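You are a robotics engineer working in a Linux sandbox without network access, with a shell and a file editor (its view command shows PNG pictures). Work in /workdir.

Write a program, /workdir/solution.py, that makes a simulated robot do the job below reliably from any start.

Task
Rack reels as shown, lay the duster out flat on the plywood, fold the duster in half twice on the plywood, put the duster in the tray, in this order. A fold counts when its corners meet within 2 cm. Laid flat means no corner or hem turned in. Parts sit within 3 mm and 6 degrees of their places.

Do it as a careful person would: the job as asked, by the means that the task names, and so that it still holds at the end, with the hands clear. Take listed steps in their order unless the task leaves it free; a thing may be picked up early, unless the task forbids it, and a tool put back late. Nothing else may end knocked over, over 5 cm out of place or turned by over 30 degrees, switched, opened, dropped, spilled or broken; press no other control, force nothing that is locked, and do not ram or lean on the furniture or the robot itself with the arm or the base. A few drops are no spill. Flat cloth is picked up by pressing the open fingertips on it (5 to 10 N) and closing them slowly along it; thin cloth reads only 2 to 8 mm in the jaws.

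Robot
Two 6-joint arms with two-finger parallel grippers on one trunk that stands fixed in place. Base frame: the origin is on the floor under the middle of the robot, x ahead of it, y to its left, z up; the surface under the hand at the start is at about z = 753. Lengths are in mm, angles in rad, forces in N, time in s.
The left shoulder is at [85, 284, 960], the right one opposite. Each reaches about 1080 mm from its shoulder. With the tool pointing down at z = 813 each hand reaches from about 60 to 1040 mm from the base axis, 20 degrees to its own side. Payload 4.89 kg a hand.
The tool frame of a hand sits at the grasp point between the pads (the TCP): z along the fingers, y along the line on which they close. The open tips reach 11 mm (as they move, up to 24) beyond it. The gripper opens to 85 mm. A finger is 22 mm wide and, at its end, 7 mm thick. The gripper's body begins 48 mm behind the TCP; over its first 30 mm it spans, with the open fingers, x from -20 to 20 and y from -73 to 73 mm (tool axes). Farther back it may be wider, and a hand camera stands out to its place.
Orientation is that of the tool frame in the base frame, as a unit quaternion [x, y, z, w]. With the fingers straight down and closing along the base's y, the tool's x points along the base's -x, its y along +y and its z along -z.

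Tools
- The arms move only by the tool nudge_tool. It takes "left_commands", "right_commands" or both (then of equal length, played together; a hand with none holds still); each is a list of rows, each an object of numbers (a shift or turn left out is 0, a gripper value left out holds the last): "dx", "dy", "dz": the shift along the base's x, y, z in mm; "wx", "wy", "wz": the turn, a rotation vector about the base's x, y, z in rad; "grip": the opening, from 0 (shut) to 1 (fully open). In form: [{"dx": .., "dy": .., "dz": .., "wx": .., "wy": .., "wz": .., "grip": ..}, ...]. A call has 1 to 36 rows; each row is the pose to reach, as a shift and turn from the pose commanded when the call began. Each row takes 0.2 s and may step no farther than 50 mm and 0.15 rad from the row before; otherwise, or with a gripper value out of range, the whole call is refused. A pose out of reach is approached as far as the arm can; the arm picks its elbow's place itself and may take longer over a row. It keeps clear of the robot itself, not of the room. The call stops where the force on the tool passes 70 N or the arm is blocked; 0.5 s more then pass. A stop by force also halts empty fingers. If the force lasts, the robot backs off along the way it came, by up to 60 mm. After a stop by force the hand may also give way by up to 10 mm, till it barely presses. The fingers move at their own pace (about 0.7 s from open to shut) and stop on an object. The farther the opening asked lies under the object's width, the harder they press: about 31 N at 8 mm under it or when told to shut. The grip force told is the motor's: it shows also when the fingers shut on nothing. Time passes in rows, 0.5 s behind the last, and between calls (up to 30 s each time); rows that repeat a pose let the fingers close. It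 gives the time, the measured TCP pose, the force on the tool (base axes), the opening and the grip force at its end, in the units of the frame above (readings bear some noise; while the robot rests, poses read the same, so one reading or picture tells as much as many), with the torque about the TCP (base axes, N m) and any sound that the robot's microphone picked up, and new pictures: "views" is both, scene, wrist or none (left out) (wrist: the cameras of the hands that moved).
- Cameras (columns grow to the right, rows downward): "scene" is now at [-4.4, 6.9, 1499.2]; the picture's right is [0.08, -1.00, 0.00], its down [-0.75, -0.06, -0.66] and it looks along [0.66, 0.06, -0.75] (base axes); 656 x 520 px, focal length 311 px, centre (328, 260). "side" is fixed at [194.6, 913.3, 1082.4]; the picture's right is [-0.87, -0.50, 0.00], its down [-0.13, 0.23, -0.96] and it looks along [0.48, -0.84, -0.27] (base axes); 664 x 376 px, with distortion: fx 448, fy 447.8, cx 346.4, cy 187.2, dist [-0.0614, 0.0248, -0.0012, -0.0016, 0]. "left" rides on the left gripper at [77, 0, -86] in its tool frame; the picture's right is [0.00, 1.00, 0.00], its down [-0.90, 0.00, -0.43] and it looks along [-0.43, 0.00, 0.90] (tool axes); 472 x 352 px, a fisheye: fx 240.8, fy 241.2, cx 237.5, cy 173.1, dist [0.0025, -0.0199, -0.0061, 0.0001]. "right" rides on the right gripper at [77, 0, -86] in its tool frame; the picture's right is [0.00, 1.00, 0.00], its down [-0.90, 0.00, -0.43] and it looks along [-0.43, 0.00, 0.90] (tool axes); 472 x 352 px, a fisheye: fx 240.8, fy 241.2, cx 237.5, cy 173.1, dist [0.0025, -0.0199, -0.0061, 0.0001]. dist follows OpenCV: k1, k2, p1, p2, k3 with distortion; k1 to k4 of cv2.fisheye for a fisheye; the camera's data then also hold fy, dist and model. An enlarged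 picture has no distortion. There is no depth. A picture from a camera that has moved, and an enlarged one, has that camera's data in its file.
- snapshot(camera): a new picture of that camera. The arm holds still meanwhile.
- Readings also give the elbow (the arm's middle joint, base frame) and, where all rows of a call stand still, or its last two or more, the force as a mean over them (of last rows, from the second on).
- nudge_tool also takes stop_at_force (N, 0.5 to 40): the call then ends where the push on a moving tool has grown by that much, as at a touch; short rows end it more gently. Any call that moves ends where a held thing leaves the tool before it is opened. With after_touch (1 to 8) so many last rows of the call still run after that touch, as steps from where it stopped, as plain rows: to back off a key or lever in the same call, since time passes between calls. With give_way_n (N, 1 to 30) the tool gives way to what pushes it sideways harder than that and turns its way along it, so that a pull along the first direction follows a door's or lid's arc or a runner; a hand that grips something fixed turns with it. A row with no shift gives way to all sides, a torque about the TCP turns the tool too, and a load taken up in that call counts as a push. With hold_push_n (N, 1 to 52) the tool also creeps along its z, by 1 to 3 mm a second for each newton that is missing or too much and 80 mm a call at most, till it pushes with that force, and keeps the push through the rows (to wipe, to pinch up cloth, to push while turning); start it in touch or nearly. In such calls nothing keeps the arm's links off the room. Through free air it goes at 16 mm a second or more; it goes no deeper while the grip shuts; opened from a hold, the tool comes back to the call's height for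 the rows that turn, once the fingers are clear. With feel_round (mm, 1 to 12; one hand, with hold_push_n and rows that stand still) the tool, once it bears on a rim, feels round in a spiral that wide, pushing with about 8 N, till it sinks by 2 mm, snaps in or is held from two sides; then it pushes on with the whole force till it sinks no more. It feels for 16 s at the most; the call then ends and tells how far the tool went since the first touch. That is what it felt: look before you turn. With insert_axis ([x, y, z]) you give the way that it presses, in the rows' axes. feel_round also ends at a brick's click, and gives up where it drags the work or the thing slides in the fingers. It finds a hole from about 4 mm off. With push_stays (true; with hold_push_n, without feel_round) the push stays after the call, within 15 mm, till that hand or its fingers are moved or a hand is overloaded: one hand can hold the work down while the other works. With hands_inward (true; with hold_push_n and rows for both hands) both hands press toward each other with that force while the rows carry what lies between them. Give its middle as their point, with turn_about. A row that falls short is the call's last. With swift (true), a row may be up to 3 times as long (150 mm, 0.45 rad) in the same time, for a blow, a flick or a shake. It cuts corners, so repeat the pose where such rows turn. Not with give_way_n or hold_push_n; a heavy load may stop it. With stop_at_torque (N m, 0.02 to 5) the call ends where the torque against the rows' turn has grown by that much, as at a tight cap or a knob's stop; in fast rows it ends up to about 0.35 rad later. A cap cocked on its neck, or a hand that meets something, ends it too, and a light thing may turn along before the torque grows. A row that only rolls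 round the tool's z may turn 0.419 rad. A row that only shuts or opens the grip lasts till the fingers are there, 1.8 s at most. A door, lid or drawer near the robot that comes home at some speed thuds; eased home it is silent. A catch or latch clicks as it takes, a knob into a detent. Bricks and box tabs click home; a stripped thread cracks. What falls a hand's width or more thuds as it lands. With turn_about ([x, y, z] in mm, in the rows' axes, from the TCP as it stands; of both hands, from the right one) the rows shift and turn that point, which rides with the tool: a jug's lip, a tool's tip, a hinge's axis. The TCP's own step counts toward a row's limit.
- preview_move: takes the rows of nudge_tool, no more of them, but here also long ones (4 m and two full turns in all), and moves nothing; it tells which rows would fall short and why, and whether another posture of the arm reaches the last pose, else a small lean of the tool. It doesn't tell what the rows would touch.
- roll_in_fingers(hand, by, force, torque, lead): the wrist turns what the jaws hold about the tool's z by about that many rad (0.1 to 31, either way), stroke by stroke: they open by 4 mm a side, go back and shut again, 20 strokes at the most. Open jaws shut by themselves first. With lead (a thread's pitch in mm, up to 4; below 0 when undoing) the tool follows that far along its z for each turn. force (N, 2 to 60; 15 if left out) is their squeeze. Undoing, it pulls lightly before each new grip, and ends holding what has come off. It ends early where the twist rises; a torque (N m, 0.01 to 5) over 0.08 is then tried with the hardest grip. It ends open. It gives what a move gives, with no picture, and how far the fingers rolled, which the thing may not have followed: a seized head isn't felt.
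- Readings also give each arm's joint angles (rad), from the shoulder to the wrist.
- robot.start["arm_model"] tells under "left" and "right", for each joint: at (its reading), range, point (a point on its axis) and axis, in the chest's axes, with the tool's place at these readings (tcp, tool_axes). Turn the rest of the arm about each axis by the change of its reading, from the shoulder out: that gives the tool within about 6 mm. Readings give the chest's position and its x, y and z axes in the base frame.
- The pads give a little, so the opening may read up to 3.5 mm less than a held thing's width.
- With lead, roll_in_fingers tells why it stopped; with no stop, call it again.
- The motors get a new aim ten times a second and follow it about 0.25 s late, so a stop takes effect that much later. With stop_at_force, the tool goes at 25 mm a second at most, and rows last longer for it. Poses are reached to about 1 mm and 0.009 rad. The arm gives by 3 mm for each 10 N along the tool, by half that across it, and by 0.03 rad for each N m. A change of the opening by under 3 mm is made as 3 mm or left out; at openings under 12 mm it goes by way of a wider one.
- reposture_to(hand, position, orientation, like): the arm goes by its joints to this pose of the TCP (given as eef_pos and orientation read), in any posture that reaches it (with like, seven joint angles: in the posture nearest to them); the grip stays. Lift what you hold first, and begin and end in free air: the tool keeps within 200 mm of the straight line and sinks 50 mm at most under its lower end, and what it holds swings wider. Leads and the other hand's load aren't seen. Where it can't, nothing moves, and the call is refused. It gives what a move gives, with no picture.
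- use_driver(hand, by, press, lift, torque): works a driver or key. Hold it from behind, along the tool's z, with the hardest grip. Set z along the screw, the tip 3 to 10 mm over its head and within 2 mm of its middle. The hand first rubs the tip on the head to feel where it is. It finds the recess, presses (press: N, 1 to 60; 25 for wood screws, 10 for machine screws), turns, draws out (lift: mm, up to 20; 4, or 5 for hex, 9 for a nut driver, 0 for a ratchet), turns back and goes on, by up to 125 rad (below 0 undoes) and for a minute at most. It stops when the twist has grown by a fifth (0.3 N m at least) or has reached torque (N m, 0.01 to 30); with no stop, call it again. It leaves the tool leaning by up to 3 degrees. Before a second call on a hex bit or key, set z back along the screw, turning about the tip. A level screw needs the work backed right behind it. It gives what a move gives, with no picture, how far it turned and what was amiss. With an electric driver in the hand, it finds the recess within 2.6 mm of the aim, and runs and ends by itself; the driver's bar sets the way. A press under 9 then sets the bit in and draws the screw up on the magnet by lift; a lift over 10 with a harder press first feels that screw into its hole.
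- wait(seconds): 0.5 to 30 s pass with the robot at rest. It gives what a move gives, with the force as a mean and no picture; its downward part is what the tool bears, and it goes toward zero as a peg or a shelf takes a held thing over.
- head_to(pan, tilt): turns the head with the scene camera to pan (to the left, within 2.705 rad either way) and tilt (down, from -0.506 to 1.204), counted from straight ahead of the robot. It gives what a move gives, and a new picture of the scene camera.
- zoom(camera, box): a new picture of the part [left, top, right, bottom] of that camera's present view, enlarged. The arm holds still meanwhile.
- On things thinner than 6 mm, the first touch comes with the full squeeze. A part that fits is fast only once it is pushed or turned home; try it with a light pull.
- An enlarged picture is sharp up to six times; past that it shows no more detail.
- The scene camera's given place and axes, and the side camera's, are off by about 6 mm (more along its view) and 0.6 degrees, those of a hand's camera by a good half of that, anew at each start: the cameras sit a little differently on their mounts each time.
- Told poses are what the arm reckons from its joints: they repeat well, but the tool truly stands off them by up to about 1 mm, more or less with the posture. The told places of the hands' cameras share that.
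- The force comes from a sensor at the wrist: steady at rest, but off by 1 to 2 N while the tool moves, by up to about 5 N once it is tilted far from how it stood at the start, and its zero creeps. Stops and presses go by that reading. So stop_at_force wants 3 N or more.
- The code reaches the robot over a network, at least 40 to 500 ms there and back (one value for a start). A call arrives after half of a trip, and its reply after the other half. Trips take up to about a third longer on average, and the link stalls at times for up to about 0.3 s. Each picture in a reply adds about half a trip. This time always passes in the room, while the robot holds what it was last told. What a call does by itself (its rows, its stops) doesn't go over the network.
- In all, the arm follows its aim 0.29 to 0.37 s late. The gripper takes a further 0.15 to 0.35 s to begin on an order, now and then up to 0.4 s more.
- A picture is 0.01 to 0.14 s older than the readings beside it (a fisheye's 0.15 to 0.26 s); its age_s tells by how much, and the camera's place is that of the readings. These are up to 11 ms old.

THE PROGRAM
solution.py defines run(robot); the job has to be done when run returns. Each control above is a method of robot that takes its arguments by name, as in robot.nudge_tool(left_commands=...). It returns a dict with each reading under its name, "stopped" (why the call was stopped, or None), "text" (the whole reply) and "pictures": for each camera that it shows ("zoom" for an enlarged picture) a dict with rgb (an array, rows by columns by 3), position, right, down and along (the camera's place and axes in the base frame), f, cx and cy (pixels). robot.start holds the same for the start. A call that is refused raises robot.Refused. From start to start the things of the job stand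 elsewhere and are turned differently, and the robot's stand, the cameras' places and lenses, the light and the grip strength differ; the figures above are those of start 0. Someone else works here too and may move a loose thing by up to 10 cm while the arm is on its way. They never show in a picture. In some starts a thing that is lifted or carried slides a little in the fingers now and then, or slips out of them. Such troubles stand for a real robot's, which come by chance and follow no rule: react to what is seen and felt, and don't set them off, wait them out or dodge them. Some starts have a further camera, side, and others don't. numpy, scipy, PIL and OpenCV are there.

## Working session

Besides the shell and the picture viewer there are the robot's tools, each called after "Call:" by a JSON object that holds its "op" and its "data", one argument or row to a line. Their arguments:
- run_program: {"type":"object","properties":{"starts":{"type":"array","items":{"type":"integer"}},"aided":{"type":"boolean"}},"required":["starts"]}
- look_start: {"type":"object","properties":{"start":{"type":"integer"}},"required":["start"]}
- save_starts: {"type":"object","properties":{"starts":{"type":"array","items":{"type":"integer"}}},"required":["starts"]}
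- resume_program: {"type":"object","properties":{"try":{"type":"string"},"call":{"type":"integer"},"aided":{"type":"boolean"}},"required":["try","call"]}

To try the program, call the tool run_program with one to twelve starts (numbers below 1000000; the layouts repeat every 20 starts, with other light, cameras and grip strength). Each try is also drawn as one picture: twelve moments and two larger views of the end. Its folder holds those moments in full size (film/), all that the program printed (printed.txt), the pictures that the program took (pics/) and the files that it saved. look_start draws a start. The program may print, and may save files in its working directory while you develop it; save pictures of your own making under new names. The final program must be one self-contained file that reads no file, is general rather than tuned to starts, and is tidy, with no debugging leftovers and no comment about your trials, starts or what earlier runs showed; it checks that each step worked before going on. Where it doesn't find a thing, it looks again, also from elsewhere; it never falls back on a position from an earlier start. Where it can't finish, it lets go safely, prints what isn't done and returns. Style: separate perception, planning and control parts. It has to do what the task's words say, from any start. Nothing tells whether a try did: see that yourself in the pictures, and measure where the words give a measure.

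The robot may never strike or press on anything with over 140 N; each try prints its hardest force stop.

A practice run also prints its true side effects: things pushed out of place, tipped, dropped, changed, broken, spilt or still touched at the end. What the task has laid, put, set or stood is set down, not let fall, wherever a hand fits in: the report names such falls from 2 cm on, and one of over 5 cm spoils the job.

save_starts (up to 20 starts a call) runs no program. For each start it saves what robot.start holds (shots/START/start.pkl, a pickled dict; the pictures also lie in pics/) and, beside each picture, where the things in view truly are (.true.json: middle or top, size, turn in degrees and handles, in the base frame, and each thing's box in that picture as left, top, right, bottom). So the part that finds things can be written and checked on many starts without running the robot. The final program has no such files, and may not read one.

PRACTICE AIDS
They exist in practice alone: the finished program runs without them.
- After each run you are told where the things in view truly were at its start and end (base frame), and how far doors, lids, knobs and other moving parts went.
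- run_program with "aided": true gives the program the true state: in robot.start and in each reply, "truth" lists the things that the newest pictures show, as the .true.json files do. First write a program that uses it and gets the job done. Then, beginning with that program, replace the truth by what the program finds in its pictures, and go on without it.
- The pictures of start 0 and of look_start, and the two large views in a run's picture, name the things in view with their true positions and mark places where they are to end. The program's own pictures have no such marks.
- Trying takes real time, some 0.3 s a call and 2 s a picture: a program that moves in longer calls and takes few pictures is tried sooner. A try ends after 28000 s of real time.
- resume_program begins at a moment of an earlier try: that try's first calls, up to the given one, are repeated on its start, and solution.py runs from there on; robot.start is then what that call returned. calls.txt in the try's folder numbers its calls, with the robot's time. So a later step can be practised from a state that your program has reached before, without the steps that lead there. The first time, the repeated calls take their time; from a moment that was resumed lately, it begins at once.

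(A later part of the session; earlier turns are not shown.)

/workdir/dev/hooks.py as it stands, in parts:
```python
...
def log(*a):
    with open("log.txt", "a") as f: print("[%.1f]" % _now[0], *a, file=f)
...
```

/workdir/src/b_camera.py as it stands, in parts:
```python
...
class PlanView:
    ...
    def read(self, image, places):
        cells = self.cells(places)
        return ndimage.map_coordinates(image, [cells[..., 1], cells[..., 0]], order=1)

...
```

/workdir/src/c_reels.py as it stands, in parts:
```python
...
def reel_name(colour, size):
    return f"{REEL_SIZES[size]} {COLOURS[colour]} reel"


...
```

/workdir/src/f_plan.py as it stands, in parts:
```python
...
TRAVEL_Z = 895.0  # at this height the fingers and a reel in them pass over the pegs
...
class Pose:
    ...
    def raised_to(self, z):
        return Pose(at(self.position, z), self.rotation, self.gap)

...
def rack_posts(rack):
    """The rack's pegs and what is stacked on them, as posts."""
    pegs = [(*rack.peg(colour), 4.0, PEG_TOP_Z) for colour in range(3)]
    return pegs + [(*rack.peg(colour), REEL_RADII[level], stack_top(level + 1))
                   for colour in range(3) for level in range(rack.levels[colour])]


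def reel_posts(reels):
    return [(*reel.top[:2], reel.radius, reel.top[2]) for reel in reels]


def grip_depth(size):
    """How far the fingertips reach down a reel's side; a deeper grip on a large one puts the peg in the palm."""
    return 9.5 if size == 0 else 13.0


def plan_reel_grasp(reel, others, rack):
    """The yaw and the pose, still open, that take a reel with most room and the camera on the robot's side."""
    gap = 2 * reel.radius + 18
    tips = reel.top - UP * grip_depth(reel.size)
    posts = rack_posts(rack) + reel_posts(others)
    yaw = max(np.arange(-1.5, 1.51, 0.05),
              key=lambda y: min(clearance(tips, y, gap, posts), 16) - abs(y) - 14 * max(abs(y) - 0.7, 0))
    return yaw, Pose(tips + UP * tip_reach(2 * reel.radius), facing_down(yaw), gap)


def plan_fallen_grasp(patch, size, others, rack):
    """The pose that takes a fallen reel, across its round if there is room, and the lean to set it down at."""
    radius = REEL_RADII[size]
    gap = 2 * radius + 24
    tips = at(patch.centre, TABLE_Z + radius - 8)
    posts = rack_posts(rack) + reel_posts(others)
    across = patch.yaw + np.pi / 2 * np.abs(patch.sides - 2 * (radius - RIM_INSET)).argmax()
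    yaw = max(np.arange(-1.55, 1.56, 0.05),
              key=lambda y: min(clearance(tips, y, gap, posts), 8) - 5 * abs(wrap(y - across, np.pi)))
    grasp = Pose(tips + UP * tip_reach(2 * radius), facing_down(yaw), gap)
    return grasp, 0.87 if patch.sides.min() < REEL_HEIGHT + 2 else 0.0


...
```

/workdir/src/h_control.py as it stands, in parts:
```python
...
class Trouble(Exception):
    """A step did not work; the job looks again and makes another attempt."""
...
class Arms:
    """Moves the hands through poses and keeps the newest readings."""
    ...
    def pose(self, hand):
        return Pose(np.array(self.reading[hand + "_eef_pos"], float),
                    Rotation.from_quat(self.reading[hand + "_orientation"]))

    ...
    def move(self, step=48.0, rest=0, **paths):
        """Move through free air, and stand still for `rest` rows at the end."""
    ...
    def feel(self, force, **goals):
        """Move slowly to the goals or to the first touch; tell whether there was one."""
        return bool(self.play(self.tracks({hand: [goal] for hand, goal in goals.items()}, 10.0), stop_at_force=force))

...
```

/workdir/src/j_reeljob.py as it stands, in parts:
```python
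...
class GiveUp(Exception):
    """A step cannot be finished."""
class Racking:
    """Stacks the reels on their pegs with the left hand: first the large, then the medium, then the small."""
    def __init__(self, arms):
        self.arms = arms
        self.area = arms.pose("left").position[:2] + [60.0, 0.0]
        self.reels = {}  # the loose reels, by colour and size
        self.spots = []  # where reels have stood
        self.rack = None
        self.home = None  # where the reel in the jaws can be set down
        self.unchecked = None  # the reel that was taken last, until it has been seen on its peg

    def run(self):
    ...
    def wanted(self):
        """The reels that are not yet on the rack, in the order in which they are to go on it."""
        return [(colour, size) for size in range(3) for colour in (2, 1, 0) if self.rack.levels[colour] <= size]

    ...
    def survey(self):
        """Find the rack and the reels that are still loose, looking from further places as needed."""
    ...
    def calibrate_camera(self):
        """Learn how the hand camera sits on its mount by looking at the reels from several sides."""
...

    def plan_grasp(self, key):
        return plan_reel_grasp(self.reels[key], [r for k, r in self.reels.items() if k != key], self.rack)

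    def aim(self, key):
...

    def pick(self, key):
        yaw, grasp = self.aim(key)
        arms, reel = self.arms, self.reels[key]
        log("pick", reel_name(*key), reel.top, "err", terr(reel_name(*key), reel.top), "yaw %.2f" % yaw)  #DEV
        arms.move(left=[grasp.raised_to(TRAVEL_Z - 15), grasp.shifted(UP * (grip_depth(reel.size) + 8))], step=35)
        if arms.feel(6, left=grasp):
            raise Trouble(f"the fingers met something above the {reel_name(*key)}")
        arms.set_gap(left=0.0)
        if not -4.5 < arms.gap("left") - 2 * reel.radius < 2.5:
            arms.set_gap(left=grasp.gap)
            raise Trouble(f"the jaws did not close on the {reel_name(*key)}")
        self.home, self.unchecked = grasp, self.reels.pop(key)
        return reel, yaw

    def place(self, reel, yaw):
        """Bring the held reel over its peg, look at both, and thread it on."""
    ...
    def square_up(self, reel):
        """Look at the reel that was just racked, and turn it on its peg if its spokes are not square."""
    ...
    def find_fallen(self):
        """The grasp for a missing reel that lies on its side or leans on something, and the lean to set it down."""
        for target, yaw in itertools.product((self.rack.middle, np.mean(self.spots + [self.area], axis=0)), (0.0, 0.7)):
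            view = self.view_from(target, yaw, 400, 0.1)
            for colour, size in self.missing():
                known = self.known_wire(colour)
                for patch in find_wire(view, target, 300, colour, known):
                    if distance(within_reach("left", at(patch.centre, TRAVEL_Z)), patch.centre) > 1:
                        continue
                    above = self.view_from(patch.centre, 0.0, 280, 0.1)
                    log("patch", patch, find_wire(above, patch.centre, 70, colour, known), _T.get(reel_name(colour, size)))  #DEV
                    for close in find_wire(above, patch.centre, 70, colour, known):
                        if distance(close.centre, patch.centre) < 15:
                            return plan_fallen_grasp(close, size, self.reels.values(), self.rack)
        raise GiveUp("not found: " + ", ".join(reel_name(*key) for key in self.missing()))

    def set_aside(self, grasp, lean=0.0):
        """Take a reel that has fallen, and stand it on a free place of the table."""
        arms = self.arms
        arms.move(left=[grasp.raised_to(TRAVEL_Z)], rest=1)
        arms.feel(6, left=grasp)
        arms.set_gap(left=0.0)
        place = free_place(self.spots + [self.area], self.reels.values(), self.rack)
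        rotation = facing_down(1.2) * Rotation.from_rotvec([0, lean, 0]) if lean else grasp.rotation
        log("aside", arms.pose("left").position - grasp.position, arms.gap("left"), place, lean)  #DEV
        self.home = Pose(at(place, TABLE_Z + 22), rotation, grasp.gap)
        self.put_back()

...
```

Call:
{"op": "run_program", "data": {
  "starts": [18,0,3,9,13,15],
  "aided": true
}}

```text
start 18: the program ran to its end; ended at 417 s after 210 calls; force stops 0; side effects: none; picture: runs/057_start18/film.png
truly, at the start (base frame, mm): reel rack middle [784.0, 310.0, 795.0], turned -97.0 degrees; large red reel middle [597.0, 285.0, 762.0], turned -98.0 degrees; large green reel middle [684.0, 222.0, 762.0], turned -94.0 degrees; large blue reel middle [682.0, 379.0, 762.0], turned 51.0 degrees; medium red reel middle [515.0, 208.0, 762.0], turned -160.0 degrees; medium green reel middle [573.0, 384.0, 762.0], turned -75.0 degrees; medium blue reel middle [499.0, 295.0, 762.0], turned -135.0 degrees; small red reel middle [461.0, 414.0, 762.0], turned -177.0 degrees; small green reel middle [431.0, 301.0, 762.0], turned -174.0 degrees; small blue reel middle [429.0, 217.0, 762.0], turned 140.0 degrees; duster middle [651.0, -37.0, 771.0], its own corners [[628.0, 6.0, 756.0], [593.0, -92.0, 756.0], [674.0, -173.0, 756.0], [709.0, 91.0, 757.0]], 37% lying open; plywood top [605.0, -60.0, 753.0], turned -90.0 degrees; tray top [528.0, -402.0, 754.0], turned -90.0 degrees; tray middle [528.0, -402.0, 765.0], turned -90.0 degrees; shard middle [758.0, -426.0, 757.0], turned 147.0 degrees; shard middle [733.0, -466.0, 754.0], turned 168.0 degrees
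truly, at the end (base frame, mm): reel rack middle [784.0, 310.0, 795.0], turned -97.0 degrees; large red reel middle [793.0, 386.0, 771.0], turned -97.0 degrees; large green reel middle [785.0, 310.0, 771.0], turned -96.0 degrees; large blue reel middle [776.0, 234.0, 771.0], turned 83.0 degrees; medium red reel middle [793.0, 385.0, 795.0], turned -7.0 degrees; medium green reel middle [785.0, 309.0, 795.0], turned -97.0 degrees; medium blue reel middle [776.0, 234.0, 795.0], turned -97.0 degrees; small red reel middle [793.0, 386.0, 819.0], turned 173.0 degrees; small green reel middle [784.0, 309.0, 819.0], turned 174.0 degrees; small blue reel middle [776.0, 234.0, 819.0], turned 83.0 degrees; duster middle [651.0, -37.0, 771.0], its own corners [[628.0, 6.0, 756.0], [593.0, -92.0, 756.0], [674.0, -173.0, 756.0], [709.0, 91.0, 757.0]], 37% lying open; plywood top [605.0, -60.0, 753.0], turned -90.0 degrees; tray top [528.0, -402.0, 754.0], turned -90.0 degrees; leaflet middle [958.0, 213.0, 883.0], turned -91.0 degrees; tray middle [528.0, -402.0, 765.0], turned -90.0 degrees; plug middle [666.0, -545.0, 768.0], turned 67.0 degrees

start 0: the program ran to its end; ended at 332 s after 193 calls; force stops 0; side effects: none; picture: runs/057_start0/film.png
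truly, at the start (base frame, mm): reel rack middle [814.0, 392.0, 795.0], turned 85.0 degrees; large red reel middle [680.0, 369.0, 762.0], turned -77.0 degrees; large green reel middle [678.0, 286.0, 762.0], turned -169.0 degrees; large blue reel middle [671.0, 478.0, 762.0], turned -104.0 degrees; medium red reel middle [599.0, 299.0, 762.0], turned -101.0 degrees; medium green reel middle [498.0, 451.0, 762.0], turned -20.0 degrees; medium blue reel middle [556.0, 372.0, 762.0], turned 31.0 degrees; small red reel middle [507.0, 516.0, 762.0], turned 79.0 degrees; small green reel middle [595.0, 459.0, 762.0], turned 118.0 degrees; small blue reel middle [480.0, 329.0, 762.0], turned -114.0 degrees; duster middle [712.0, 77.0, 771.0], its own corners [[668.0, 107.0, 756.0], [689.0, 0.0, 756.0], [818.0, -20.0, 758.0], [689.0, 206.0, 757.0]], 36% lying open; plywood top [655.0, 40.0, 753.0], turned -90.0 degrees; tray top [578.0, -302.0, 754.0], turned -90.0 degrees; tray middle [578.0, -302.0, 765.0], turned -90.0 degrees
truly, at the end (base frame, mm): reel rack middle [814.0, 392.0, 795.0], turned 85.0 degrees; large red reel middle [808.0, 316.0, 771.0], turned -95.0 degrees; large green reel middle [813.0, 392.0, 771.0], turned 175.0 degrees; large blue reel middle [820.0, 468.0, 771.0], turned -95.0 degrees; medium red reel middle [808.0, 316.0, 795.0], turned -95.0 degrees; medium green reel middle [814.0, 391.0, 795.0], turned 175.0 degrees; medium blue reel middle [821.0, 468.0, 795.0], turned -5.0 degrees; small red reel middle [808.0, 316.0, 819.0], turned 84.0 degrees; small green reel middle [814.0, 391.0, 819.0], turned 85.0 degrees; small blue reel middle [821.0, 467.0, 819.0], turned -95.0 degrees; duster middle [712.0, 77.0, 771.0], its own corners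 [[668.0, 107.0, 756.0], [689.0, 0.0, 756.0], [818.0, -20.0, 758.0], [689.0, 206.0, 757.0]], 36% lying open; plywood top [655.0, 40.0, 753.0], turned -90.0 degrees; tray top [578.0, -302.0, 754.0], turned -90.0 degrees; leaflet middle [992.0, 256.0, 883.0], turned -90.0 degrees; tray middle [578.0, -302.0, 765.0], turned -90.0 degrees; plug middle [716.0, -445.0, 768.0], turned 67.0 degrees

start 3: the program ran to its end; ended at 455 s after 240 calls; force stops 0; side effects: none; picture: runs/057_start3/film.png
truly, at the start (base frame, mm): reel rack middle [793.0, 406.0, 795.0], turned -85.0 degrees; large red reel middle [680.0, 416.0, 762.0], turned -90.0 degrees; large green reel middle [680.0, 336.0, 762.0], turned -110.0 degrees; large blue reel middle [694.0, 508.0, 762.0], turned -13.0 degrees; medium red reel middle [494.0, 351.0, 762.0], turned -160.0 degrees; medium green reel middle [560.0, 564.0, 762.0], turned 139.0 degrees; medium blue reel middle [588.0, 357.0, 762.0], turned 129.0 degrees; small red reel middle [476.0, 527.0, 762.0], turned -122.0 degrees; small green reel middle [506.0, 456.0, 762.0], turned -148.0 degrees; small blue reel middle [569.0, 488.0, 762.0], turned -174.0 degrees; duster middle [689.0, 13.0, 770.0], its own corners [[655.0, 57.0, 756.0], [635.0, -48.0, 756.0], [733.0, -119.0, 757.0], [728.0, 149.0, 757.0]], 37% lying open; plywood top [655.0, 40.0, 753.0], turned -90.0 degrees; tray top [569.0, -343.0, 754.0], turned -88.0 degrees; tray middle [569.0, -343.0, 765.0], turned -88.0 degrees
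truly, at the end (base frame, mm): reel rack middle [793.0, 406.0, 795.0], turned -85.0 degrees; large red reel middle [786.0, 481.0, 771.0], turned -85.0 degrees; large green reel middle [794.0, 406.0, 771.0], turned 6.0 degrees; large blue reel middle [799.0, 330.0, 771.0], turned 5.0 degrees; medium red reel middle [785.0, 481.0, 795.0], turned 5.0 degrees; medium green reel middle [794.0, 406.0, 795.0], turned -175.0 degrees; medium blue reel middle [799.0, 329.0, 795.0], turned 95.0 degrees; small red reel middle [785.0, 481.0, 819.0], turned -86.0 degrees; small green reel middle [794.0, 405.0, 819.0], turned -175.0 degrees; small blue reel middle [800.0, 330.0, 819.0], turned -175.0 degrees; duster middle [689.0, 13.0, 770.0], its own corners [[655.0, 57.0, 756.0], [635.0, -48.0, 756.0], [733.0, -119.0, 757.0], [728.0, 149.0, 757.0]], 37% lying open; plywood top [655.0, 40.0, 753.0], turned -90.0 degrees; tray top [569.0, -343.0, 754.0], turned -88.0 degrees; leaflet middle [1000.0, 274.0, 883.0], turned -90.0 degrees; tray middle [569.0, -343.0, 765.0], turned -88.0 degrees; plug middle [716.0, -445.0, 768.0], turned 67.0 degrees

start 9: the program ran to its end; ended at 455 s after 247 calls; force stops 0; side effects: rl large red was dropped, not set down; rl medium blue was dropped, not set down; rl medium red was dropped, not set down; picture: runs/057_start9/film.png
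truly, at the start (base frame, mm): reel rack middle [771.0, 270.0, 795.0], turned 99.0 degrees; large red reel middle [666.0, 289.0, 762.0], turned -89.0 degrees; large green reel middle [630.0, 215.0, 762.0], turned -85.0 degrees; large blue reel middle [665.0, 391.0, 762.0], turned -104.0 degrees; medium red reel middle [551.0, 210.0, 762.0], turned -167.0 degrees; medium green reel middle [576.0, 380.0, 762.0], turned -90.0 degrees; medium blue reel middle [474.0, 438.0, 762.0], turned -160.0 degrees; small red reel middle [543.0, 441.0, 762.0], turned 73.0 degrees; small green reel middle [598.0, 285.0, 762.0], turned -49.0 degrees; small blue reel middle [485.0, 229.0, 762.0], turned -67.0 degrees; duster middle [637.0, -82.0, 771.0], its own corners [[573.0, -51.0, 756.0], [613.0, -161.0, 756.0], [718.0, -189.0, 756.0], [599.0, 39.0, 756.0]], 34% lying open; plywood top [655.0, -60.0, 753.0], turned -90.0 degrees; tray top [578.0, -402.0, 754.0], turned -90.0 degrees; tray middle [578.0, -402.0, 765.0], turned -90.0 degrees
truly, at the end (base frame, mm): reel rack middle [771.0, 270.0, 795.0], turned 99.0 degrees; large red reel middle [784.0, 195.0, 771.0], turned -81.0 degrees; large green reel middle [771.0, 271.0, 771.0], turned -173.0 degrees; large blue reel middle [760.0, 346.0, 771.0], turned -81.0 degrees; medium red reel middle [784.0, 195.0, 795.0], turned 8.0 degrees; medium green reel middle [772.0, 271.0, 795.0], turned -81.0 degrees; medium blue reel middle [760.0, 346.0, 795.0], turned -82.0 degrees; small red reel middle [784.0, 196.0, 819.0], turned -171.0 degrees; small green reel middle [772.0, 271.0, 819.0], turned -79.0 degrees; small blue reel middle [760.0, 346.0, 819.0], turned -81.0 degrees; duster middle [637.0, -82.0, 771.0], its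 own corners [[573.0, -51.0, 756.0], [613.0, -161.0, 756.0], [718.0, -189.0, 756.0], [599.0, 39.0, 756.0]], 34% lying open; plywood top [655.0, -60.0, 753.0], turned -90.0 degrees; tray top [578.0, -402.0, 754.0], turned -90.0 degrees; leaflet middle [995.0, 208.0, 883.0], turned -87.0 degrees; tray middle [578.0, -402.0, 765.0], turned -90.0 degrees; plug middle [716.0, -545.0, 768.0], turned 67.0 degrees

start 13: the program ran to its end; ended at 384 s after 188 calls; force stops 0; side effects: none; picture: runs/057_start13/film.png
truly, at the start (base frame, mm): reel rack middle [804.0, 438.0, 795.0], turned -90.0 degrees; large red reel middle [624.0, 399.0, 762.0], turned 102.0 degrees; large green reel middle [531.0, 352.0, 762.0], turned -171.0 degrees; large blue reel middle [712.0, 412.0, 762.0], turned -160.0 degrees; medium red reel middle [544.0, 585.0, 762.0], turned 88.0 degrees; medium green reel middle [551.0, 512.0, 762.0], turned 55.0 degrees; medium blue reel middle [884.0, 401.0, 762.0], turned -116.0 degrees; small red reel middle [693.0, 570.0, 762.0], turned 137.0 degrees; small green reel middle [556.0, 434.0, 762.0], turned -77.0 degrees; small blue reel middle [698.0, 322.0, 762.0], turned 85.0 degrees; duster middle [778.0, 54.0, 771.0], its own corners [[737.0, 102.0, 756.0], [729.0, -10.0, 756.0], [833.0, -74.0, 757.0], [814.0, 189.0, 757.0]], 37% lying open; plywood top [705.0, 90.0, 753.0], turned -90.0 degrees; tray top [624.0, -263.0, 754.0], turned -90.0 degrees; tray middle [624.0, -263.0, 765.0], turned -90.0 degrees
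truly, at the end (base frame, mm): reel rack middle [804.0, 438.0, 795.0], turned -90.0 degrees; large red reel middle [804.0, 514.0, 771.0], turned 90.0 degrees; large green reel middle [804.0, 438.0, 771.0], turned 0.0 degrees; large blue reel middle [804.0, 362.0, 771.0], turned 179.0 degrees; medium red reel middle [805.0, 514.0, 795.0], turned 89.0 degrees; medium green reel middle [805.0, 438.0, 795.0], turned 90.0 degrees; medium blue reel middle [805.0, 362.0, 795.0], turned 179.0 degrees; small red reel middle [805.0, 514.0, 819.0], turned -180.0 degrees; small green reel middle [805.0, 438.0, 819.0], turned -90.0 degrees; small blue reel middle [804.0, 362.0, 819.0], turned 180.0 degrees; duster middle [778.0, 54.0, 771.0], its own corners [[737.0, 102.0, 756.0], [729.0, -10.0, 756.0], [833.0, -74.0, 757.0], [814.0, 189.0, 757.0]], 37% lying open; plywood top [705.0, 90.0, 753.0], turned -90.0 degrees; tray top [624.0, -263.0, 754.0], turned -90.0 degrees; leaflet middle [1038.0, 361.0, 883.0], turned -88.0 degrees; tray middle [624.0, -263.0, 765.0], turned -90.0 degrees

start 15: the program ran to its end; ended at 659 s after 306 calls; force stops 0; side effects: none; picture: runs/057_start15/film.png
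truly, at the start (base frame, mm): reel rack middle [863.0, 323.0, 795.0], turned 85.0 degrees; large red reel middle [685.0, 343.0, 762.0], turned -86.0 degrees; large green reel middle [757.0, 299.0, 762.0], turned -92.0 degrees; large blue reel middle [763.0, 394.0, 762.0], turned -98.0 degrees; medium red reel middle [589.0, 258.0, 762.0], turned -91.0 degrees; medium green reel middle [615.0, 425.0, 762.0], turned -97.0 degrees; medium blue reel middle [733.0, 484.0, 762.0], turned 30.0 degrees; small red reel middle [526.0, 468.0, 762.0], turned -5.0 degrees; small green reel middle [571.0, 358.0, 762.0], turned -5.0 degrees; small blue reel middle [517.0, 257.0, 762.0], turned -120.0 degrees; duster middle [696.0, 4.0, 773.0], its own corners [[638.0, 37.0, 756.0], [669.0, -71.0, 756.0], [788.0, -90.0, 756.0], [646.0, 118.0, 756.0]], 33% lying open; plywood top [705.0, -10.0, 753.0], turned -90.0 degrees; tray top [611.0, -356.0, 754.0], turned -89.0 degrees; tray middle [611.0, -356.0, 765.0], turned -89.0 degrees
truly, at the end (base frame, mm): reel rack middle [862.0, 323.0, 795.0], turned 85.0 degrees; large red reel middle [856.0, 248.0, 771.0], turned -5.0 degrees; large green reel middle [863.0, 323.0, 771.0], turned -97.0 degrees; large blue reel middle [869.0, 399.0, 771.0], turned -95.0 degrees; medium red reel middle [856.0, 248.0, 795.0], turned -95.0 degrees; medium green reel middle [863.0, 323.0, 795.0], turned 175.0 degrees; medium blue reel middle [869.0, 399.0, 795.0], turned -5.0 degrees; small red reel middle [856.0, 248.0, 819.0], turned -5.0 degrees; small green reel middle [863.0, 323.0, 819.0], turned -5.0 degrees; small blue reel middle [868.0, 399.0, 819.0], turned -95.0 degrees; duster middle [696.0, 4.0, 773.0], its own corners [[638.0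, 37.0, 756.0], [669.0, -71.0, 756.0], [788.0, -90.0, 756.0], [646.0, 118.0, 756.0]], 33% lying open; plywood top [705.0, -10.0, 753.0], turned -90.0 degrees; tray top [611.0, -356.0, 754.0], turned -89.0 degrees; leaflet middle [1051.0, 264.0, 883.0], turned -89.0 degrees; tray middle [611.0, -356.0, 765.0], turned -89.0 degrees; plug middle [766.0, -495.0, 768.0], turned 67.0 degrees
```

```bash
cd /workdir; for d in runs/057_*; do echo $d; grep -h "DROP\|aside\|GIVEUP\|TROUBLE\|patch" $d/log.txt | grep -v "test drop" | sed -e 's/Patch(middle=array(\[[^]]*\]), //g' -e 's/array//g' -e 's/yaw=np.float64([^)]*), //g' -e "s/'size.*'tilt'//" -e "s/, 'foot.*//" | cut -c1-230; done
```

```text
runs/057_start0
[62.4] DROP large green reel -4 off peg [-17.4 -28.3   9. ] tilt 0 call 33
[83.6] aside [ 0.3  0.1 -0.1] 54.0 [676.4 495.2] 0.0
[165.9] TROUBLE the jaws did not close on the medium green reel
[186.2] DROP medium green reel -5 off peg [-94.8  15.8   0. ] tilt 180 call 103
[227.1] DROP medium red reel -5 off peg [-92.   16.4   0. ] tilt 180 call 127
[268.3] DROP small blue reel -6 off peg [-62.7 -21.8   0. ] tilt 0 call 151
runs/057_start13
[70.9] DROP large green reel -4 off peg [58.8 23.2  5. ] tilt 169 call 33
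[136.1] patch sides=([49., 55.]), centre=([861.7, 463.7])) [sides=([52.7, 49.1]), centre=([863.2, 463.6]))] {'name': 'large green reel', 'centre': [863.0, 463.0, 767.0], : 169
[146.1] aside [-0.1 -0.2  0.4] 54.1 [641.9 496.9] 0.0
[243.2] DROP medium green reel -1 off peg [78.7  7.4  0. ] tilt 180 call 110
[310.9] DROP small blue reel -3 off peg [110.1  13.4   0. ] tilt 180 call 146
runs/057_start15
[44.6] DROP large blue reel -4 off peg [ 46.8 -17.3   6. ] tilt 166 call 21
[107.3] patch sides=([55.4, 46. ]), centre=([913., 380.])) [sides=([53.2, 45.2]), centre=([913.3, 380.2]))] {'name': 'large blue reel', 'centre': [915.0, 381.0, 768.0], : 166
[116.1] aside [ 0.2 -0.3  0.2] 53.4 [739.1 402.6] 0.0
[185.4] DROP large red reel -4 off peg [-127.8  119.3    0. ] tilt 0 call 86
[249.4] DROP medium green reel -4 off peg [ 63.2 120.2  10. ] tilt 90 call 122
[306.0] patch sides=([45.7, 21.7]), centre=([923. , 444.1])) [sides=([42.2, 22.4]), centre=([923.9, 442. ]))] {'name': 'medium green reel', 'centre': [925.0, 443.0, 772.0], : 90
[316.3] aside [ 0.9  0.1 29. ] 24.6 [664.2 368. ] 0.87
[373.4] patch sides=([44.5, 21.9]), centre=([925.3, 443.8])) [sides=([42.6, 22.1]), centre=([925.3, 441.8]))] {'name': 'medium green reel', 'centre': [926.0, 442.0, 772.0], : 90
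[383.7] aside [ 1.3 -0.  30.6] 0.0 [664.2 368. ] 0.87
[388.4] TROUBLE the left hand did not reach its place
[443.5] patch sides=([33.6, 43.2]), centre=([926. , 443.3])) [sides=([21.9, 42.3]), centre=([924.8, 442.6]))] {'name': 'medium green reel', 'centre': [926.0, 442.0, 772.0], : 90
[453.6] aside [ 0.4  0.4 17. ] 36.7 [664.2 368. ] 0.87
[455.9] TROUBLE a move was cut short: stopped in row 2 (left hand): the held thing left the tool; the commanded pose is now the measured one
[511.0] patch sides=([45.7, 28.6]), centre=([928.3, 444.6])) [sides=([21., 42.]), centre=([928.3, 442.6]))] {'name': 'medium green reel', 'centre': [929.0, 442.0, 771.0], : 90
[520.5] aside [-0.1  0.2 21.3] 32.0 [664.2 368. ] 0.87
[524.0] TROUBLE a move was cut short: stopped in row 4 (left hand): the held thing left the tool; the commanded pose is now the measured one
[610.3] DROP small green reel -7 off peg [-95.7  31.4   0. ] tilt 0 call 276
runs/057_start18
[89.5] DROP large red reel -6 off peg [-36.3 -25.7   9. ] tilt 0 call 45
[114.3] aside [ 0.1 -0.5 -0.4] 53.5 [615.  302.2] 0.0
[141.3] TROUBLE the jaws did not close on the large red reel
[228.0] DROP medium red reel -4 off peg [ 46.7 -21.2   5. ] tilt 165 call 115
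[283.3] patch sides=([45.6, 37.2]), centre=([839.7, 367.9])) [sides=([43.3, 37.9]), centre=([840.6, 366.6]))] {'name': 'medium red reel', 'centre': [841.0, 367.0, 767.0], : 165
[293.1] aside [ 0.1 -0.1  0.1] 43.2 [597.5 312.5] 0.0
[345.4] DROP small blue reel -1 off peg [65.2 14.2  0. ] tilt 180 call 168
runs/057_start3
[61.7] TROUBLE the jaws did not close on the large green reel
[83.6] DROP large green reel -3 off peg [62.7 16.5 15. ] tilt 90 call 42
[142.7] patch sides=([34.9, 51. ]), centre=([863.6, 421.2])) [sides=([23. , 51.9]), centre=([860.1, 420.7]))] {'name': 'large green reel', 'centre': [857.0, 421.0, 777.0], : 90
[151.0] aside [0.7 0.2 0.1] 52.4 [653.2 525.3] 0.87
[222.9] DROP medium blue reel -5 off peg [-91.7 -11.9   0. ] tilt 180 call 107
[285.3] DROP medium red reel -7 off peg [-74.4 -40.9   0. ] tilt 0 call 143
[305.0] TROUBLE a move was cut short: stopped in row 8 (left hand): the held thing left the tool; the commanded pose is now the measured one
[347.9] DROP small blue reel -1 off peg [82.5  0.8  0. ] tilt 0 call 177
[362.9] TROUBLE the fingers met something above the small blue reel
[376.0] TROUBLE the fingers met something above the small blue reel
[389.6] TROUBLE the fingers met something above the small blue reel
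runs/057_start9
[58.0] TROUBLE a move was cut short: stopped in row 4 (left hand): the held thing left the tool; the commanded pose is now the measured one
[75.9] TROUBLE a move was cut short: stopped in row 7 (left hand): the held thing left the tool; the commanded pose is now the measured one
[121.3] DROP large red reel -1 off peg [67.6  6.7  0. ] tilt 180 call 65
[142.5] aside [-0.6 -0.1  1. ] 53.7 [511.7 310.5] 0.0
[193.1] DROP medium blue reel -3 off peg [ 70.5 -17.    0. ] tilt 180 call 102
[255.0] DROP medium red reel -3 off peg [ 51.5 176.4  10. ] tilt 90 call 138
[307.6] patch sides=([35.7, 42.7]), centre=([836. , 374.1])) [sides=([22. , 41.8]), centre=([835. , 373.1]))] {'name': 'medium red reel', 'centre': [834.0, 372.0, 772.0], : 90
[316.4] aside [-0.1 -0.3 -0.1] 42.9 [624.3 383.3] 0.87
[401.4] DROP small red reel -3 off peg [91.1 48.6  0. ] tilt 180 call 215
[416.7] TROUBLE the fingers met something above the small red reel
[429.4] TROUBLE the fingers met something above the small red reel
```

```bash
cd /workdir; grep -v "survey\|patch" runs/057_start9/log.txt | cut -c1-170; grep -h -o '{"name": "leaflet[^{}]*}' runs/057_start9/truths.jsonl | uniq | cut -c1-140;  for s in 3 15 18; do grep -h -o '{"name": "leaflet[^{}]*}' runs/057_start$s/truths.jsonl | uniq | cut -c1-140; echo; done
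```

```text
[24.5] mend [-2.7  1.7 -1.9] [-0.   0.6  0.1] 36 Rack(middle=array([771.8, 270.4]), axis=-1.419320071483622, levels=[0, 0, 0])
[31.4] pick large blue reel [664.9 391.9 774. ] err [-0.1  0.9] yaw 0.00
[39.3] held [-0.3  0.6  0.3] [-0.2 -0.1] 0.97 err [0.6 0.8] peg [-0.8  1. ] err [0.5 1.5]
[45.6] thread [0.4 0.2 0.1] [0.3, 0.1, 0.8] stopped in row 9 (left hand): the force on the tool changed by as much as was asked; the commanded pose now lies on the row's 
[48.6] seated 0.1 0.93 true -81.0 99.0
[50.6] pick large green reel [630.1 215.8 774. ] err [0.1 0.8] yaw 0.40
[58.0] TROUBLE a move was cut short: stopped in row 4 (left hand): the held thing left the tool; the commanded pose is now the measured one
[68.3] pick large green reel [633.  213.8 774. ] err [0.  0.8] yaw 0.15
[75.9] TROUBLE a move was cut short: stopped in row 7 (left hand): the held thing left the tool; the commanded pose is now the measured one
[87.8] pick large green reel [666.  227.8 774. ] err [-0.   0.8] yaw 1.05
[97.8] held [-0.5  1.2 -0.3] [-0.3  0.3] 0.93 err [-0.2  1.2] peg [0.  0.7] err [0.3 1.2]
[103.7] thread [-0.1 -0.1 -0.1] [0.2, -0.2, 1.1] stopped in row 9 (left hand): the force on the tool changed by as much as was asked; the commanded pose now lies on the r
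[106.7] seated 1.3 0.86 true -173.0 99.0
[109.1] pick large red reel [666.1 290.2 774. ] err [0.1 1.2] yaw 0.00
[121.3] DROP large red reel -1 off peg [67.6  6.7  0. ] tilt 180 call 65
[121.3] TROUBLE test drop
[142.5] aside [-0.6 -0.1  1. ] 53.7 [511.7 310.5] 0.0
[159.6] pick large red reel [512.1 310.7 774. ] err [0.1 0.7] yaw 0.10
[168.5] held [-0.9  0.2  0.4] [-0.2 -0. ] 0.99 err [-0.5 -0.1] peg [0.4 0.1] err [0.1 0.8]
[174.5] thread [ 0.6 -0.2  0.2] [0.2, 0.3, 1.0] stopped in row 9 (left hand): the force on the tool changed by as much as was asked; the commanded pose now lies on the ro
[177.5] seated -0.2 0.90 true -81.0 99.0
[180.5] pick medium blue reel [474.  438.5 774. ] err [0.  0.5] yaw 0.00
[193.1] DROP medium blue reel -3 off peg [ 70.5 -17.    0. ] tilt 180 call 102
[193.1] TROUBLE test drop
[204.8] pick medium blue reel [830.8 329.5 774. ] err [-0.2  0.5] yaw 0.30
[213.6] held [-0.8  1.5 -0.3] [-0.6  0.4] 0.94 err [-0.5  0.7] peg [0.1 0.8] err [1.2 1.7]
[218.7] thread [ 0.1 -0.1 -0.3] [-0.5, -0.2, 1.4] stopped in row 7 (left hand): the force on the tool changed by as much as was asked; the commanded pose now lies on the 
[221.5] seated 0.4 0.93 true -82.0 99.0
[223.5] pick medium green reel [576.2 380.5 774. ] err [0.2 0.5] yaw -0.25
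[232.4] held [0.4 0.7 0.1] [-0.2  0. ] 0.96 err [-0.2  0.5] peg [0.4 0.7] err [0.8 1.5]
[237.7] thread [ 0.2 -0.   0.4] [-0.3, -0.4, 0.6] stopped in row 7 (left hand): the force on the tool changed by as much as was asked; the commanded pose now lies on the 
[240.5] seated 0.1 0.89 true -81.0 99.0
[242.7] pick medium red reel [551.5 211.1 774. ] err [0.5 1.1] yaw 0.00
[255.0] DROP medium red reel -3 off peg [ 51.5 176.4  10. ] tilt 90 call 138
[255.0] TROUBLE test drop
[316.4] aside [-0.1 -0.3 -0.1] 42.9 [624.3 383.3] 0.87
[335.0] pick medium red reel [624. 385. 774.] err [0. 1.] yaw 0.00
[343.6] held [-0.5  0.9  0.4] [-0.4  0.1] 0.94 err [-0.8  0.4] peg [0.7 0.4] err [0.8 0.9]
[348.7] thread [-0.2  0.1  0.4] [0.0, -0.7, 0.9] stopped in row 7 (left hand): the force on the tool changed by as much as was asked; the commanded pose now lies on the r
[351.5] seated 0.3 0.88 true 8.0 99.0
[354.1] pick small blue reel [484.9 229.3 774. ] err [-0.1  0.3] yaw 0.00
[362.6] held [-0.6  1.1 -0.3] [ 0.2 -0. ] 0.94 err [0.3 0.5] peg [-0.6  0.5] err [1.5 1.3]
[366.7] thread [-0.5  0.1  0.4] [-1.1, -0.1, 0.8] stopped in row 5 (left hand): the force on the tool changed by as much as was asked; the commanded pose now lies on the 
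[369.4] seated -0.3 0.89 true -81.0 99.0
[371.5] pick small green reel [598.5 286.  774. ] err [0.5 1. ] yaw 0.00
[379.8] held [-1.1  1.8  0.6] [ 0.2 -0.1] 0.92 err [-0.4  0.3] peg [-0.2  0.8] err [0.9 1.4]
[383.8] thread [-0.2  0.2  3.8] [-0.2, 0.1, 0.4] stopped in row 5 (left hand): the force on the tool changed by as much as was asked; the commanded pose now lies on the r
[386.5] seated -1.9 0.81 true -79.0 99.0
[388.9] pick small red reel [542.9 442.1 774. ] err [-0.1  1.1] yaw 0.00
[401.4] DROP small red reel -3 off peg [91.1 48.6  0. ] tilt 180 call 215
[401.4] TROUBLE test drop
[412.8] pick small red reel [874.  244.4 774. ] err [-0.   0.4] yaw -0.70
[416.7] TROUBLE the fingers met something above the small red reel
[425.4] pick small red reel [874.  244.5 774. ] err [0.  0.5] yaw -0.70
[429.4] TROUBLE the fingers met something above the small red reel
[437.9] pick small red reel [873.8 244.5 774. ] err [-0.2  0.5] yaw -0.70
[445.6] held [1.1 0.8 1. ] [-0.3  0. ] 0.94 err [-0.3  1.1] peg [-0.  -0.3] err [1.1 1.2]
[449.7] thread [-0.1 -0.1  0.1] [-0.3, 0.1, 1.5] stopped in row 5 (left hand): the force on the tool changed by as much as was asked; the commanded pose now lies on the r
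[452.5] seated -0.2 0.90 true -171.0 99.0
[454.7] END [('lr', 771.0, 0), ('lg', 771.0, -2), ('lb', 771.0, 0), ('mr', 795.0, -1), ('mg', 795.0, 0), ('mb', 795.0, -1), ('sr', 819.0, 0), ('sg', 819.0, 2), ('sb', 819
{"name": "leaflet", "centre": [994.0, 208.0, 883.0], "size": [420.0, 193.0, 265.0], "yaw": -87.0, "tilt": 0, "foot_top_z": [750.0, 1015.0]}
{"name": "leaflet", "centre": [995.0, 208.0, 883.0], "size": [420.0, 193.0, 265.0], "yaw": -87.0, "tilt": 0, "foot_top_z": [750.0, 1015.0]}
{"name": "leaflet", "centre": [997.0, 274.0, 883.0], "size": [420.0, 193.0, 265.0], "yaw": -89.0, "tilt": 0, "foot_top_z": [750.0, 1015.0]}
{"name": "leaflet", "centre": [998.0, 274.0, 883.0], "size": [420.0, 193.0, 265.0], "yaw": -89.0, "tilt": 0, "foot_top_z": [750.0, 1015.0]}
{"name": "leaflet", "centre": [999.0, 274.0, 883.0], "size": [420.0, 193.0, 265.0], "yaw": -89.0, "tilt": 0, "foot_top_z": [750.0, 1015.0]}
{"name": "leaflet", "centre": [1000.0, 274.0, 883.0], "size": [420.0, 193.0, 265.0], "yaw": -90.0, "tilt": 0, "foot_top_z": [750.0, 1015.0]}

{"name": "leaflet", "centre": [1042.0, 265.0, 883.0], "size": [420.0, 193.0, 265.0], "yaw": -87.0, "tilt": 0, "foot_top_z": [750.0, 1015.0]}
{"name": "leaflet", "centre": [1046.0, 264.0, 883.0], "size": [420.0, 193.0, 265.0], "yaw": -88.0, "tilt": 0, "foot_top_z": [750.0, 1015.0]}
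{"name": "leaflet", "centre": [1048.0, 264.0, 883.0], "size": [420.0, 193.0, 265.0], "yaw": -88.0, "tilt": 0, "foot_top_z": [750.0, 1015.0]}
{"name": "leaflet", "centre": [1049.0, 264.0, 883.0], "size": [420.0, 193.0, 265.0], "yaw": -89.0, "tilt": 0, "foot_top_z": [750.0, 1015.0]}
{"name": "leaflet", "centre": [1050.0, 264.0, 883.0], "size": [420.0, 193.0, 265.0], "yaw": -89.0, "tilt": 0, "foot_top_z": [750.0, 1015.0]}
{"name": "leaflet", "centre": [1051.0, 264.0, 883.0], "size": [420.0, 193.0, 265.0], "yaw": -89.0, "tilt": 0, "foot_top_z": [750.0, 1015.0]}

{"name": "leaflet", "centre": [956.0, 213.0, 883.0], "size": [420.0, 193.0, 265.0], "yaw": -91.0, "tilt": 0, "foot_top_z": [750.0, 1015.0]}
{"name": "leaflet", "centre": [958.0, 213.0, 883.0], "size": [420.0, 193.0, 265.0], "yaw": -91.0, "tilt": 0, "foot_top_z": [750.0, 1015.0]}
```

```bash
cd /workdir; python3 - <<'E'
def sub(f,a,b):
    s=open(f).read(); assert s.count(a)==1,(f,a,s.count(a)); open(f,'w').write(s.replace(a,b))
sub('src/f_plan.py','''def grip_depth(size):''','''def finger_posts(grasp):
    """The places where the open fingertips come down, as low posts."""
    reach = grasp.rotation.apply([0, grasp.gap / 2 + 4, 0])
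    return [(*(grasp.position + reach * side)[:2], 6.0, grasp.position[2] - 12) for side in (1, -1)]


def grip_depth(size):''')
sub('src/f_plan.py','''def plan_reel_grasp(reel, others, rack):''','''def plan_reel_grasp(reel, posts):''')
sub('src/f_plan.py','''    posts = rack_posts(rack) + reel_posts(others)
    yaw = max(np.arange(-1.5,''','''    yaw = max(np.arange(-1.5,''')
sub('src/f_plan.py','''def plan_fallen_grasp(patch, size, others, rack):''','''def plan_fallen_grasp(patch, size, posts):''')
sub('src/f_plan.py','''    posts = rack_posts(rack) + reel_posts(others)
''','')
sub('src/j_reeljob.py','''        self.rack = None
''','''        self.met = []  # where the fingers have met something since their last hold, as posts
        self.rack = None
''')
sub('src/j_reeljob.py','''    def plan_grasp(self, key):
        return plan_reel_grasp(self.reels[key], [r for k, r in self.reels.items() if k != key], self.rack)
''','''    def obstacles(self, key):
        """What the hand has to keep clear of when it takes this reel, as posts."""
        return rack_posts(self.rack) + reel_posts(reel for k, reel in self.reels.items() if k != key) + self.met

    def plan_grasp(self, key):
        return plan_reel_grasp(self.reels[key], self.obstacles(key))
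''')
sub('src/j_reeljob.py','''    def pick(self, key):''','''    def reach_down(self, grasp, leeway):
        """Lower the open fingers round a reel; if they are stopped too high, the next grasp avoids the place."""
        if self.arms.feel(6, left=grasp) and self.arms.pose("left").position[2] > grasp.position[2] + leeway:
            self.met += finger_posts(grasp)
            raise Trouble("the fingers met something on their way down to a reel")
        self.met = []

    def pick(self, key):''')
sub('src/j_reeljob.py','''        if arms.feel(6, left=grasp):
            raise Trouble(f"the fingers met something above the {reel_name(*key)}")
''','''        self.reach_down(grasp, 0)
''')
sub('src/j_reeljob.py','''plan_fallen_grasp(close, size, self.reels.values(), self.rack)''','''plan_fallen_grasp(close, size, self.obstacles((colour, size)))''')
sub('src/j_reeljob.py','''        arms.move(left=[grasp.raised_to(TRAVEL_Z)], rest=1)
        arms.feel(6, left=grasp)
''','''        arms.move(left=[grasp.raised_to(TRAVEL_Z)], rest=1)
        self.reach_down(grasp, 12)
''')
E
grep -n "arms.feel" src/j_reeljob.py; cat > dev/x_res.py <<'E'
def _dev(robot):
    arms = Arms(robot)
    r = Racking(arms); r.area = np.array([720.0, 340.0])
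    r.spots = [np.array(p, float) for p in ([520, 250], [680, 450])]
    real = r.rack_all
    def once():
        if not arms.mend["left"].any(): r.calibrate_camera()
        reel, yaw = r.pick(r.wanted()[0] if KEY is None else KEY); r.place(reel, yaw); r.square_up(reel); raise GiveUp("enough")
    r.rack_all = once
    r.survey(); r.calibrate_camera()
    try: r.run()
    except GiveUp as g: log("GIVEUP", g)
KEY = None
E
dev/build.sh x_res.py; grep -h "off peg" runs/057_start15/log.txt | sed -n 3p; grep -h "thread" runs/057_start15/moves.txt | head -1; grep -n "stopped in row\|force on" runs/057_start3/moves.txt | sed -n 20,26p | cut -c1-200
```

```text
138:        if self.arms.feel(6, left=grasp) and self.arms.pose("left").position[2] > grasp.position[2] + leeway:
196:            arms.feel(6, left=grasp)
221:        arms.feel(7, left=seat.shifted(-UP * 3))
224:            arms.feel(7, left=arms.pose("left").raised_to(seat.position[2] - 3))
277:                arms.feel(5, left=over.shifted(-UP * 8))
1664 solution.py
[249.4] DROP medium green reel -4 off peg [ 63.2 120.2  10. ] tilt 90 call 122
```

Call:
{"op": "resume_program", "data": {
  "try": "057_start15",
  "call": 122,
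  "aided": true
}}

```text
start 15: the program ran to its end; ended at 555 s after 121 calls; force stops 0; side effects: none; picture: runs/058_start15/film.png
truly, at the start (base frame, mm): reel rack middle [863.0, 323.0, 795.0], turned 85.0 degrees; large red reel middle [685.0, 343.0, 762.0], turned -86.0 degrees; large green reel middle [757.0, 299.0, 762.0], turned -92.0 degrees; large blue reel middle [763.0, 394.0, 762.0], turned -98.0 degrees; medium red reel middle [589.0, 258.0, 762.0], turned -91.0 degrees; medium green reel middle [615.0, 425.0, 762.0], turned -97.0 degrees; medium blue reel middle [733.0, 484.0, 762.0], turned 30.0 degrees; small red reel middle [526.0, 468.0, 762.0], turned -5.0 degrees; small green reel middle [571.0, 358.0, 762.0], turned -5.0 degrees; small blue reel middle [517.0, 257.0, 762.0], turned -120.0 degrees; duster middle [696.0, 4.0, 773.0], its own corners [[638.0, 37.0, 756.0], [669.0, -71.0, 756.0], [788.0, -90.0, 756.0], [646.0, 118.0, 756.0]], 33% lying open; plywood top [705.0, -10.0, 753.0], turned -90.0 degrees; tray top [611.0, -356.0, 754.0], turned -89.0 degrees; tray middle [611.0, -356.0, 765.0], turned -89.0 degrees
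truly, at the end (base frame, mm): reel rack middle [863.0, 323.0, 795.0], turned 85.0 degrees; large red reel middle [856.0, 248.0, 771.0], turned -5.0 degrees; large green reel middle [863.0, 323.0, 771.0], turned -97.0 degrees; large blue reel middle [869.0, 399.0, 771.0], turned -95.0 degrees; medium red reel middle [589.0, 258.0, 762.0], turned -91.0 degrees; medium green reel middle [863.0, 322.0, 795.0], turned 85.0 degrees; medium blue reel middle [870.0, 399.0, 795.0], turned -6.0 degrees; small red reel middle [526.0, 468.0, 762.0], turned -5.0 degrees; small green reel middle [571.0, 358.0, 762.0], turned -5.0 degrees; small blue reel middle [517.0, 257.0, 762.0], turned -120.0 degrees; duster middle [696.0, 4.0, 773.0], its own corners [[638.0, 37.0, 756.0], [669.0, -71.0, 756.0], [788.0, -90.0, 756.0], [646.0, 118.0, 756.0]], 33% lying open; plywood top [705.0, -10.0, 753.0], turned -90.0 degrees; tray top [611.0, -356.0, 754.0], turned -89.0 degrees; leaflet middle [1050.0, 264.0, 883.0], turned -89.0 degrees; tray middle [611.0, -356.0, 765.0], turned -89.0 degrees; plug middle [766.0, -495.0, 768.0], turned 67.0 degrees
Setback: the fingers met something on their way down to a reel.
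```

Call:
{"op": "resume_program", "data": {
  "try": "057_start9",
  "call": 215,
  "aided": true
}}

```text
start 9: the program ran to its end; ended at 476 s after 40 calls; force stops 0; side effects: rl medium blue was dropped, not set down; rl medium red was dropped, not set down; rl large red was dropped, not set down; picture: runs/059_start9/film.png
truly, at the start (base frame, mm): reel rack middle [771.0, 270.0, 795.0], turned 99.0 degrees; large red reel middle [666.0, 289.0, 762.0], turned -89.0 degrees; large green reel middle [630.0, 215.0, 762.0], turned -85.0 degrees; large blue reel middle [665.0, 391.0, 762.0], turned -104.0 degrees; medium red reel middle [551.0, 210.0, 762.0], turned -167.0 degrees; medium green reel middle [576.0, 380.0, 762.0], turned -90.0 degrees; medium blue reel middle [474.0, 438.0, 762.0], turned -160.0 degrees; small red reel middle [543.0, 441.0, 762.0], turned 73.0 degrees; small green reel middle [598.0, 285.0, 762.0], turned -49.0 degrees; small blue reel middle [485.0, 229.0, 762.0], turned -67.0 degrees; duster middle [637.0, -82.0, 771.0], its own corners [[573.0, -51.0, 756.0], [613.0, -161.0, 756.0], [718.0, -189.0, 756.0], [599.0, 39.0, 756.0]], 34% lying open; plywood top [655.0, -60.0, 753.0], turned -90.0 degrees; tray top [578.0, -402.0, 754.0], turned -90.0 degrees; tray middle [578.0, -402.0, 765.0], turned -90.0 degrees
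truly, at the end (base frame, mm): reel rack middle [771.0, 270.0, 795.0], turned 99.0 degrees; large red reel middle [784.0, 195.0, 771.0], turned -81.0 degrees; large green reel middle [771.0, 271.0, 771.0], turned -173.0 degrees; large blue reel middle [760.0, 346.0, 771.0], turned -81.0 degrees; medium red reel middle [784.0, 195.0, 795.0], turned 8.0 degrees; medium green reel middle [772.0, 271.0, 795.0], turned -81.0 degrees; medium blue reel middle [760.0, 346.0, 795.0], turned -82.0 degrees; small red reel middle [784.0, 196.0, 819.0], turned -171.0 degrees; small green reel middle [772.0, 271.0, 819.0], turned -79.0 degrees; small blue reel middle [760.0, 346.0, 819.0], turned -81.0 degrees; duster middle [637.0, -82.0, 771.0], its own corners [[573.0, -51.0, 756.0], [613.0, -161.0, 756.0], [718.0, -189.0, 756.0], [599.0, 39.0, 756.0]], 34% lying open; plywood top [655.0, -60.0, 753.0], turned -90.0 degrees; tray top [578.0, -402.0, 754.0], turned -90.0 degrees; leaflet middle [995.0, 208.0, 883.0], turned -87.0 degrees; tray middle [578.0, -402.0, 765.0], turned -90.0 degrees; plug middle [716.0, -545.0, 768.0], turned 67.0 degrees
Setback: the fingers met something on their way down to a reel.
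Setback: the fingers met something on their way down to a reel.
```

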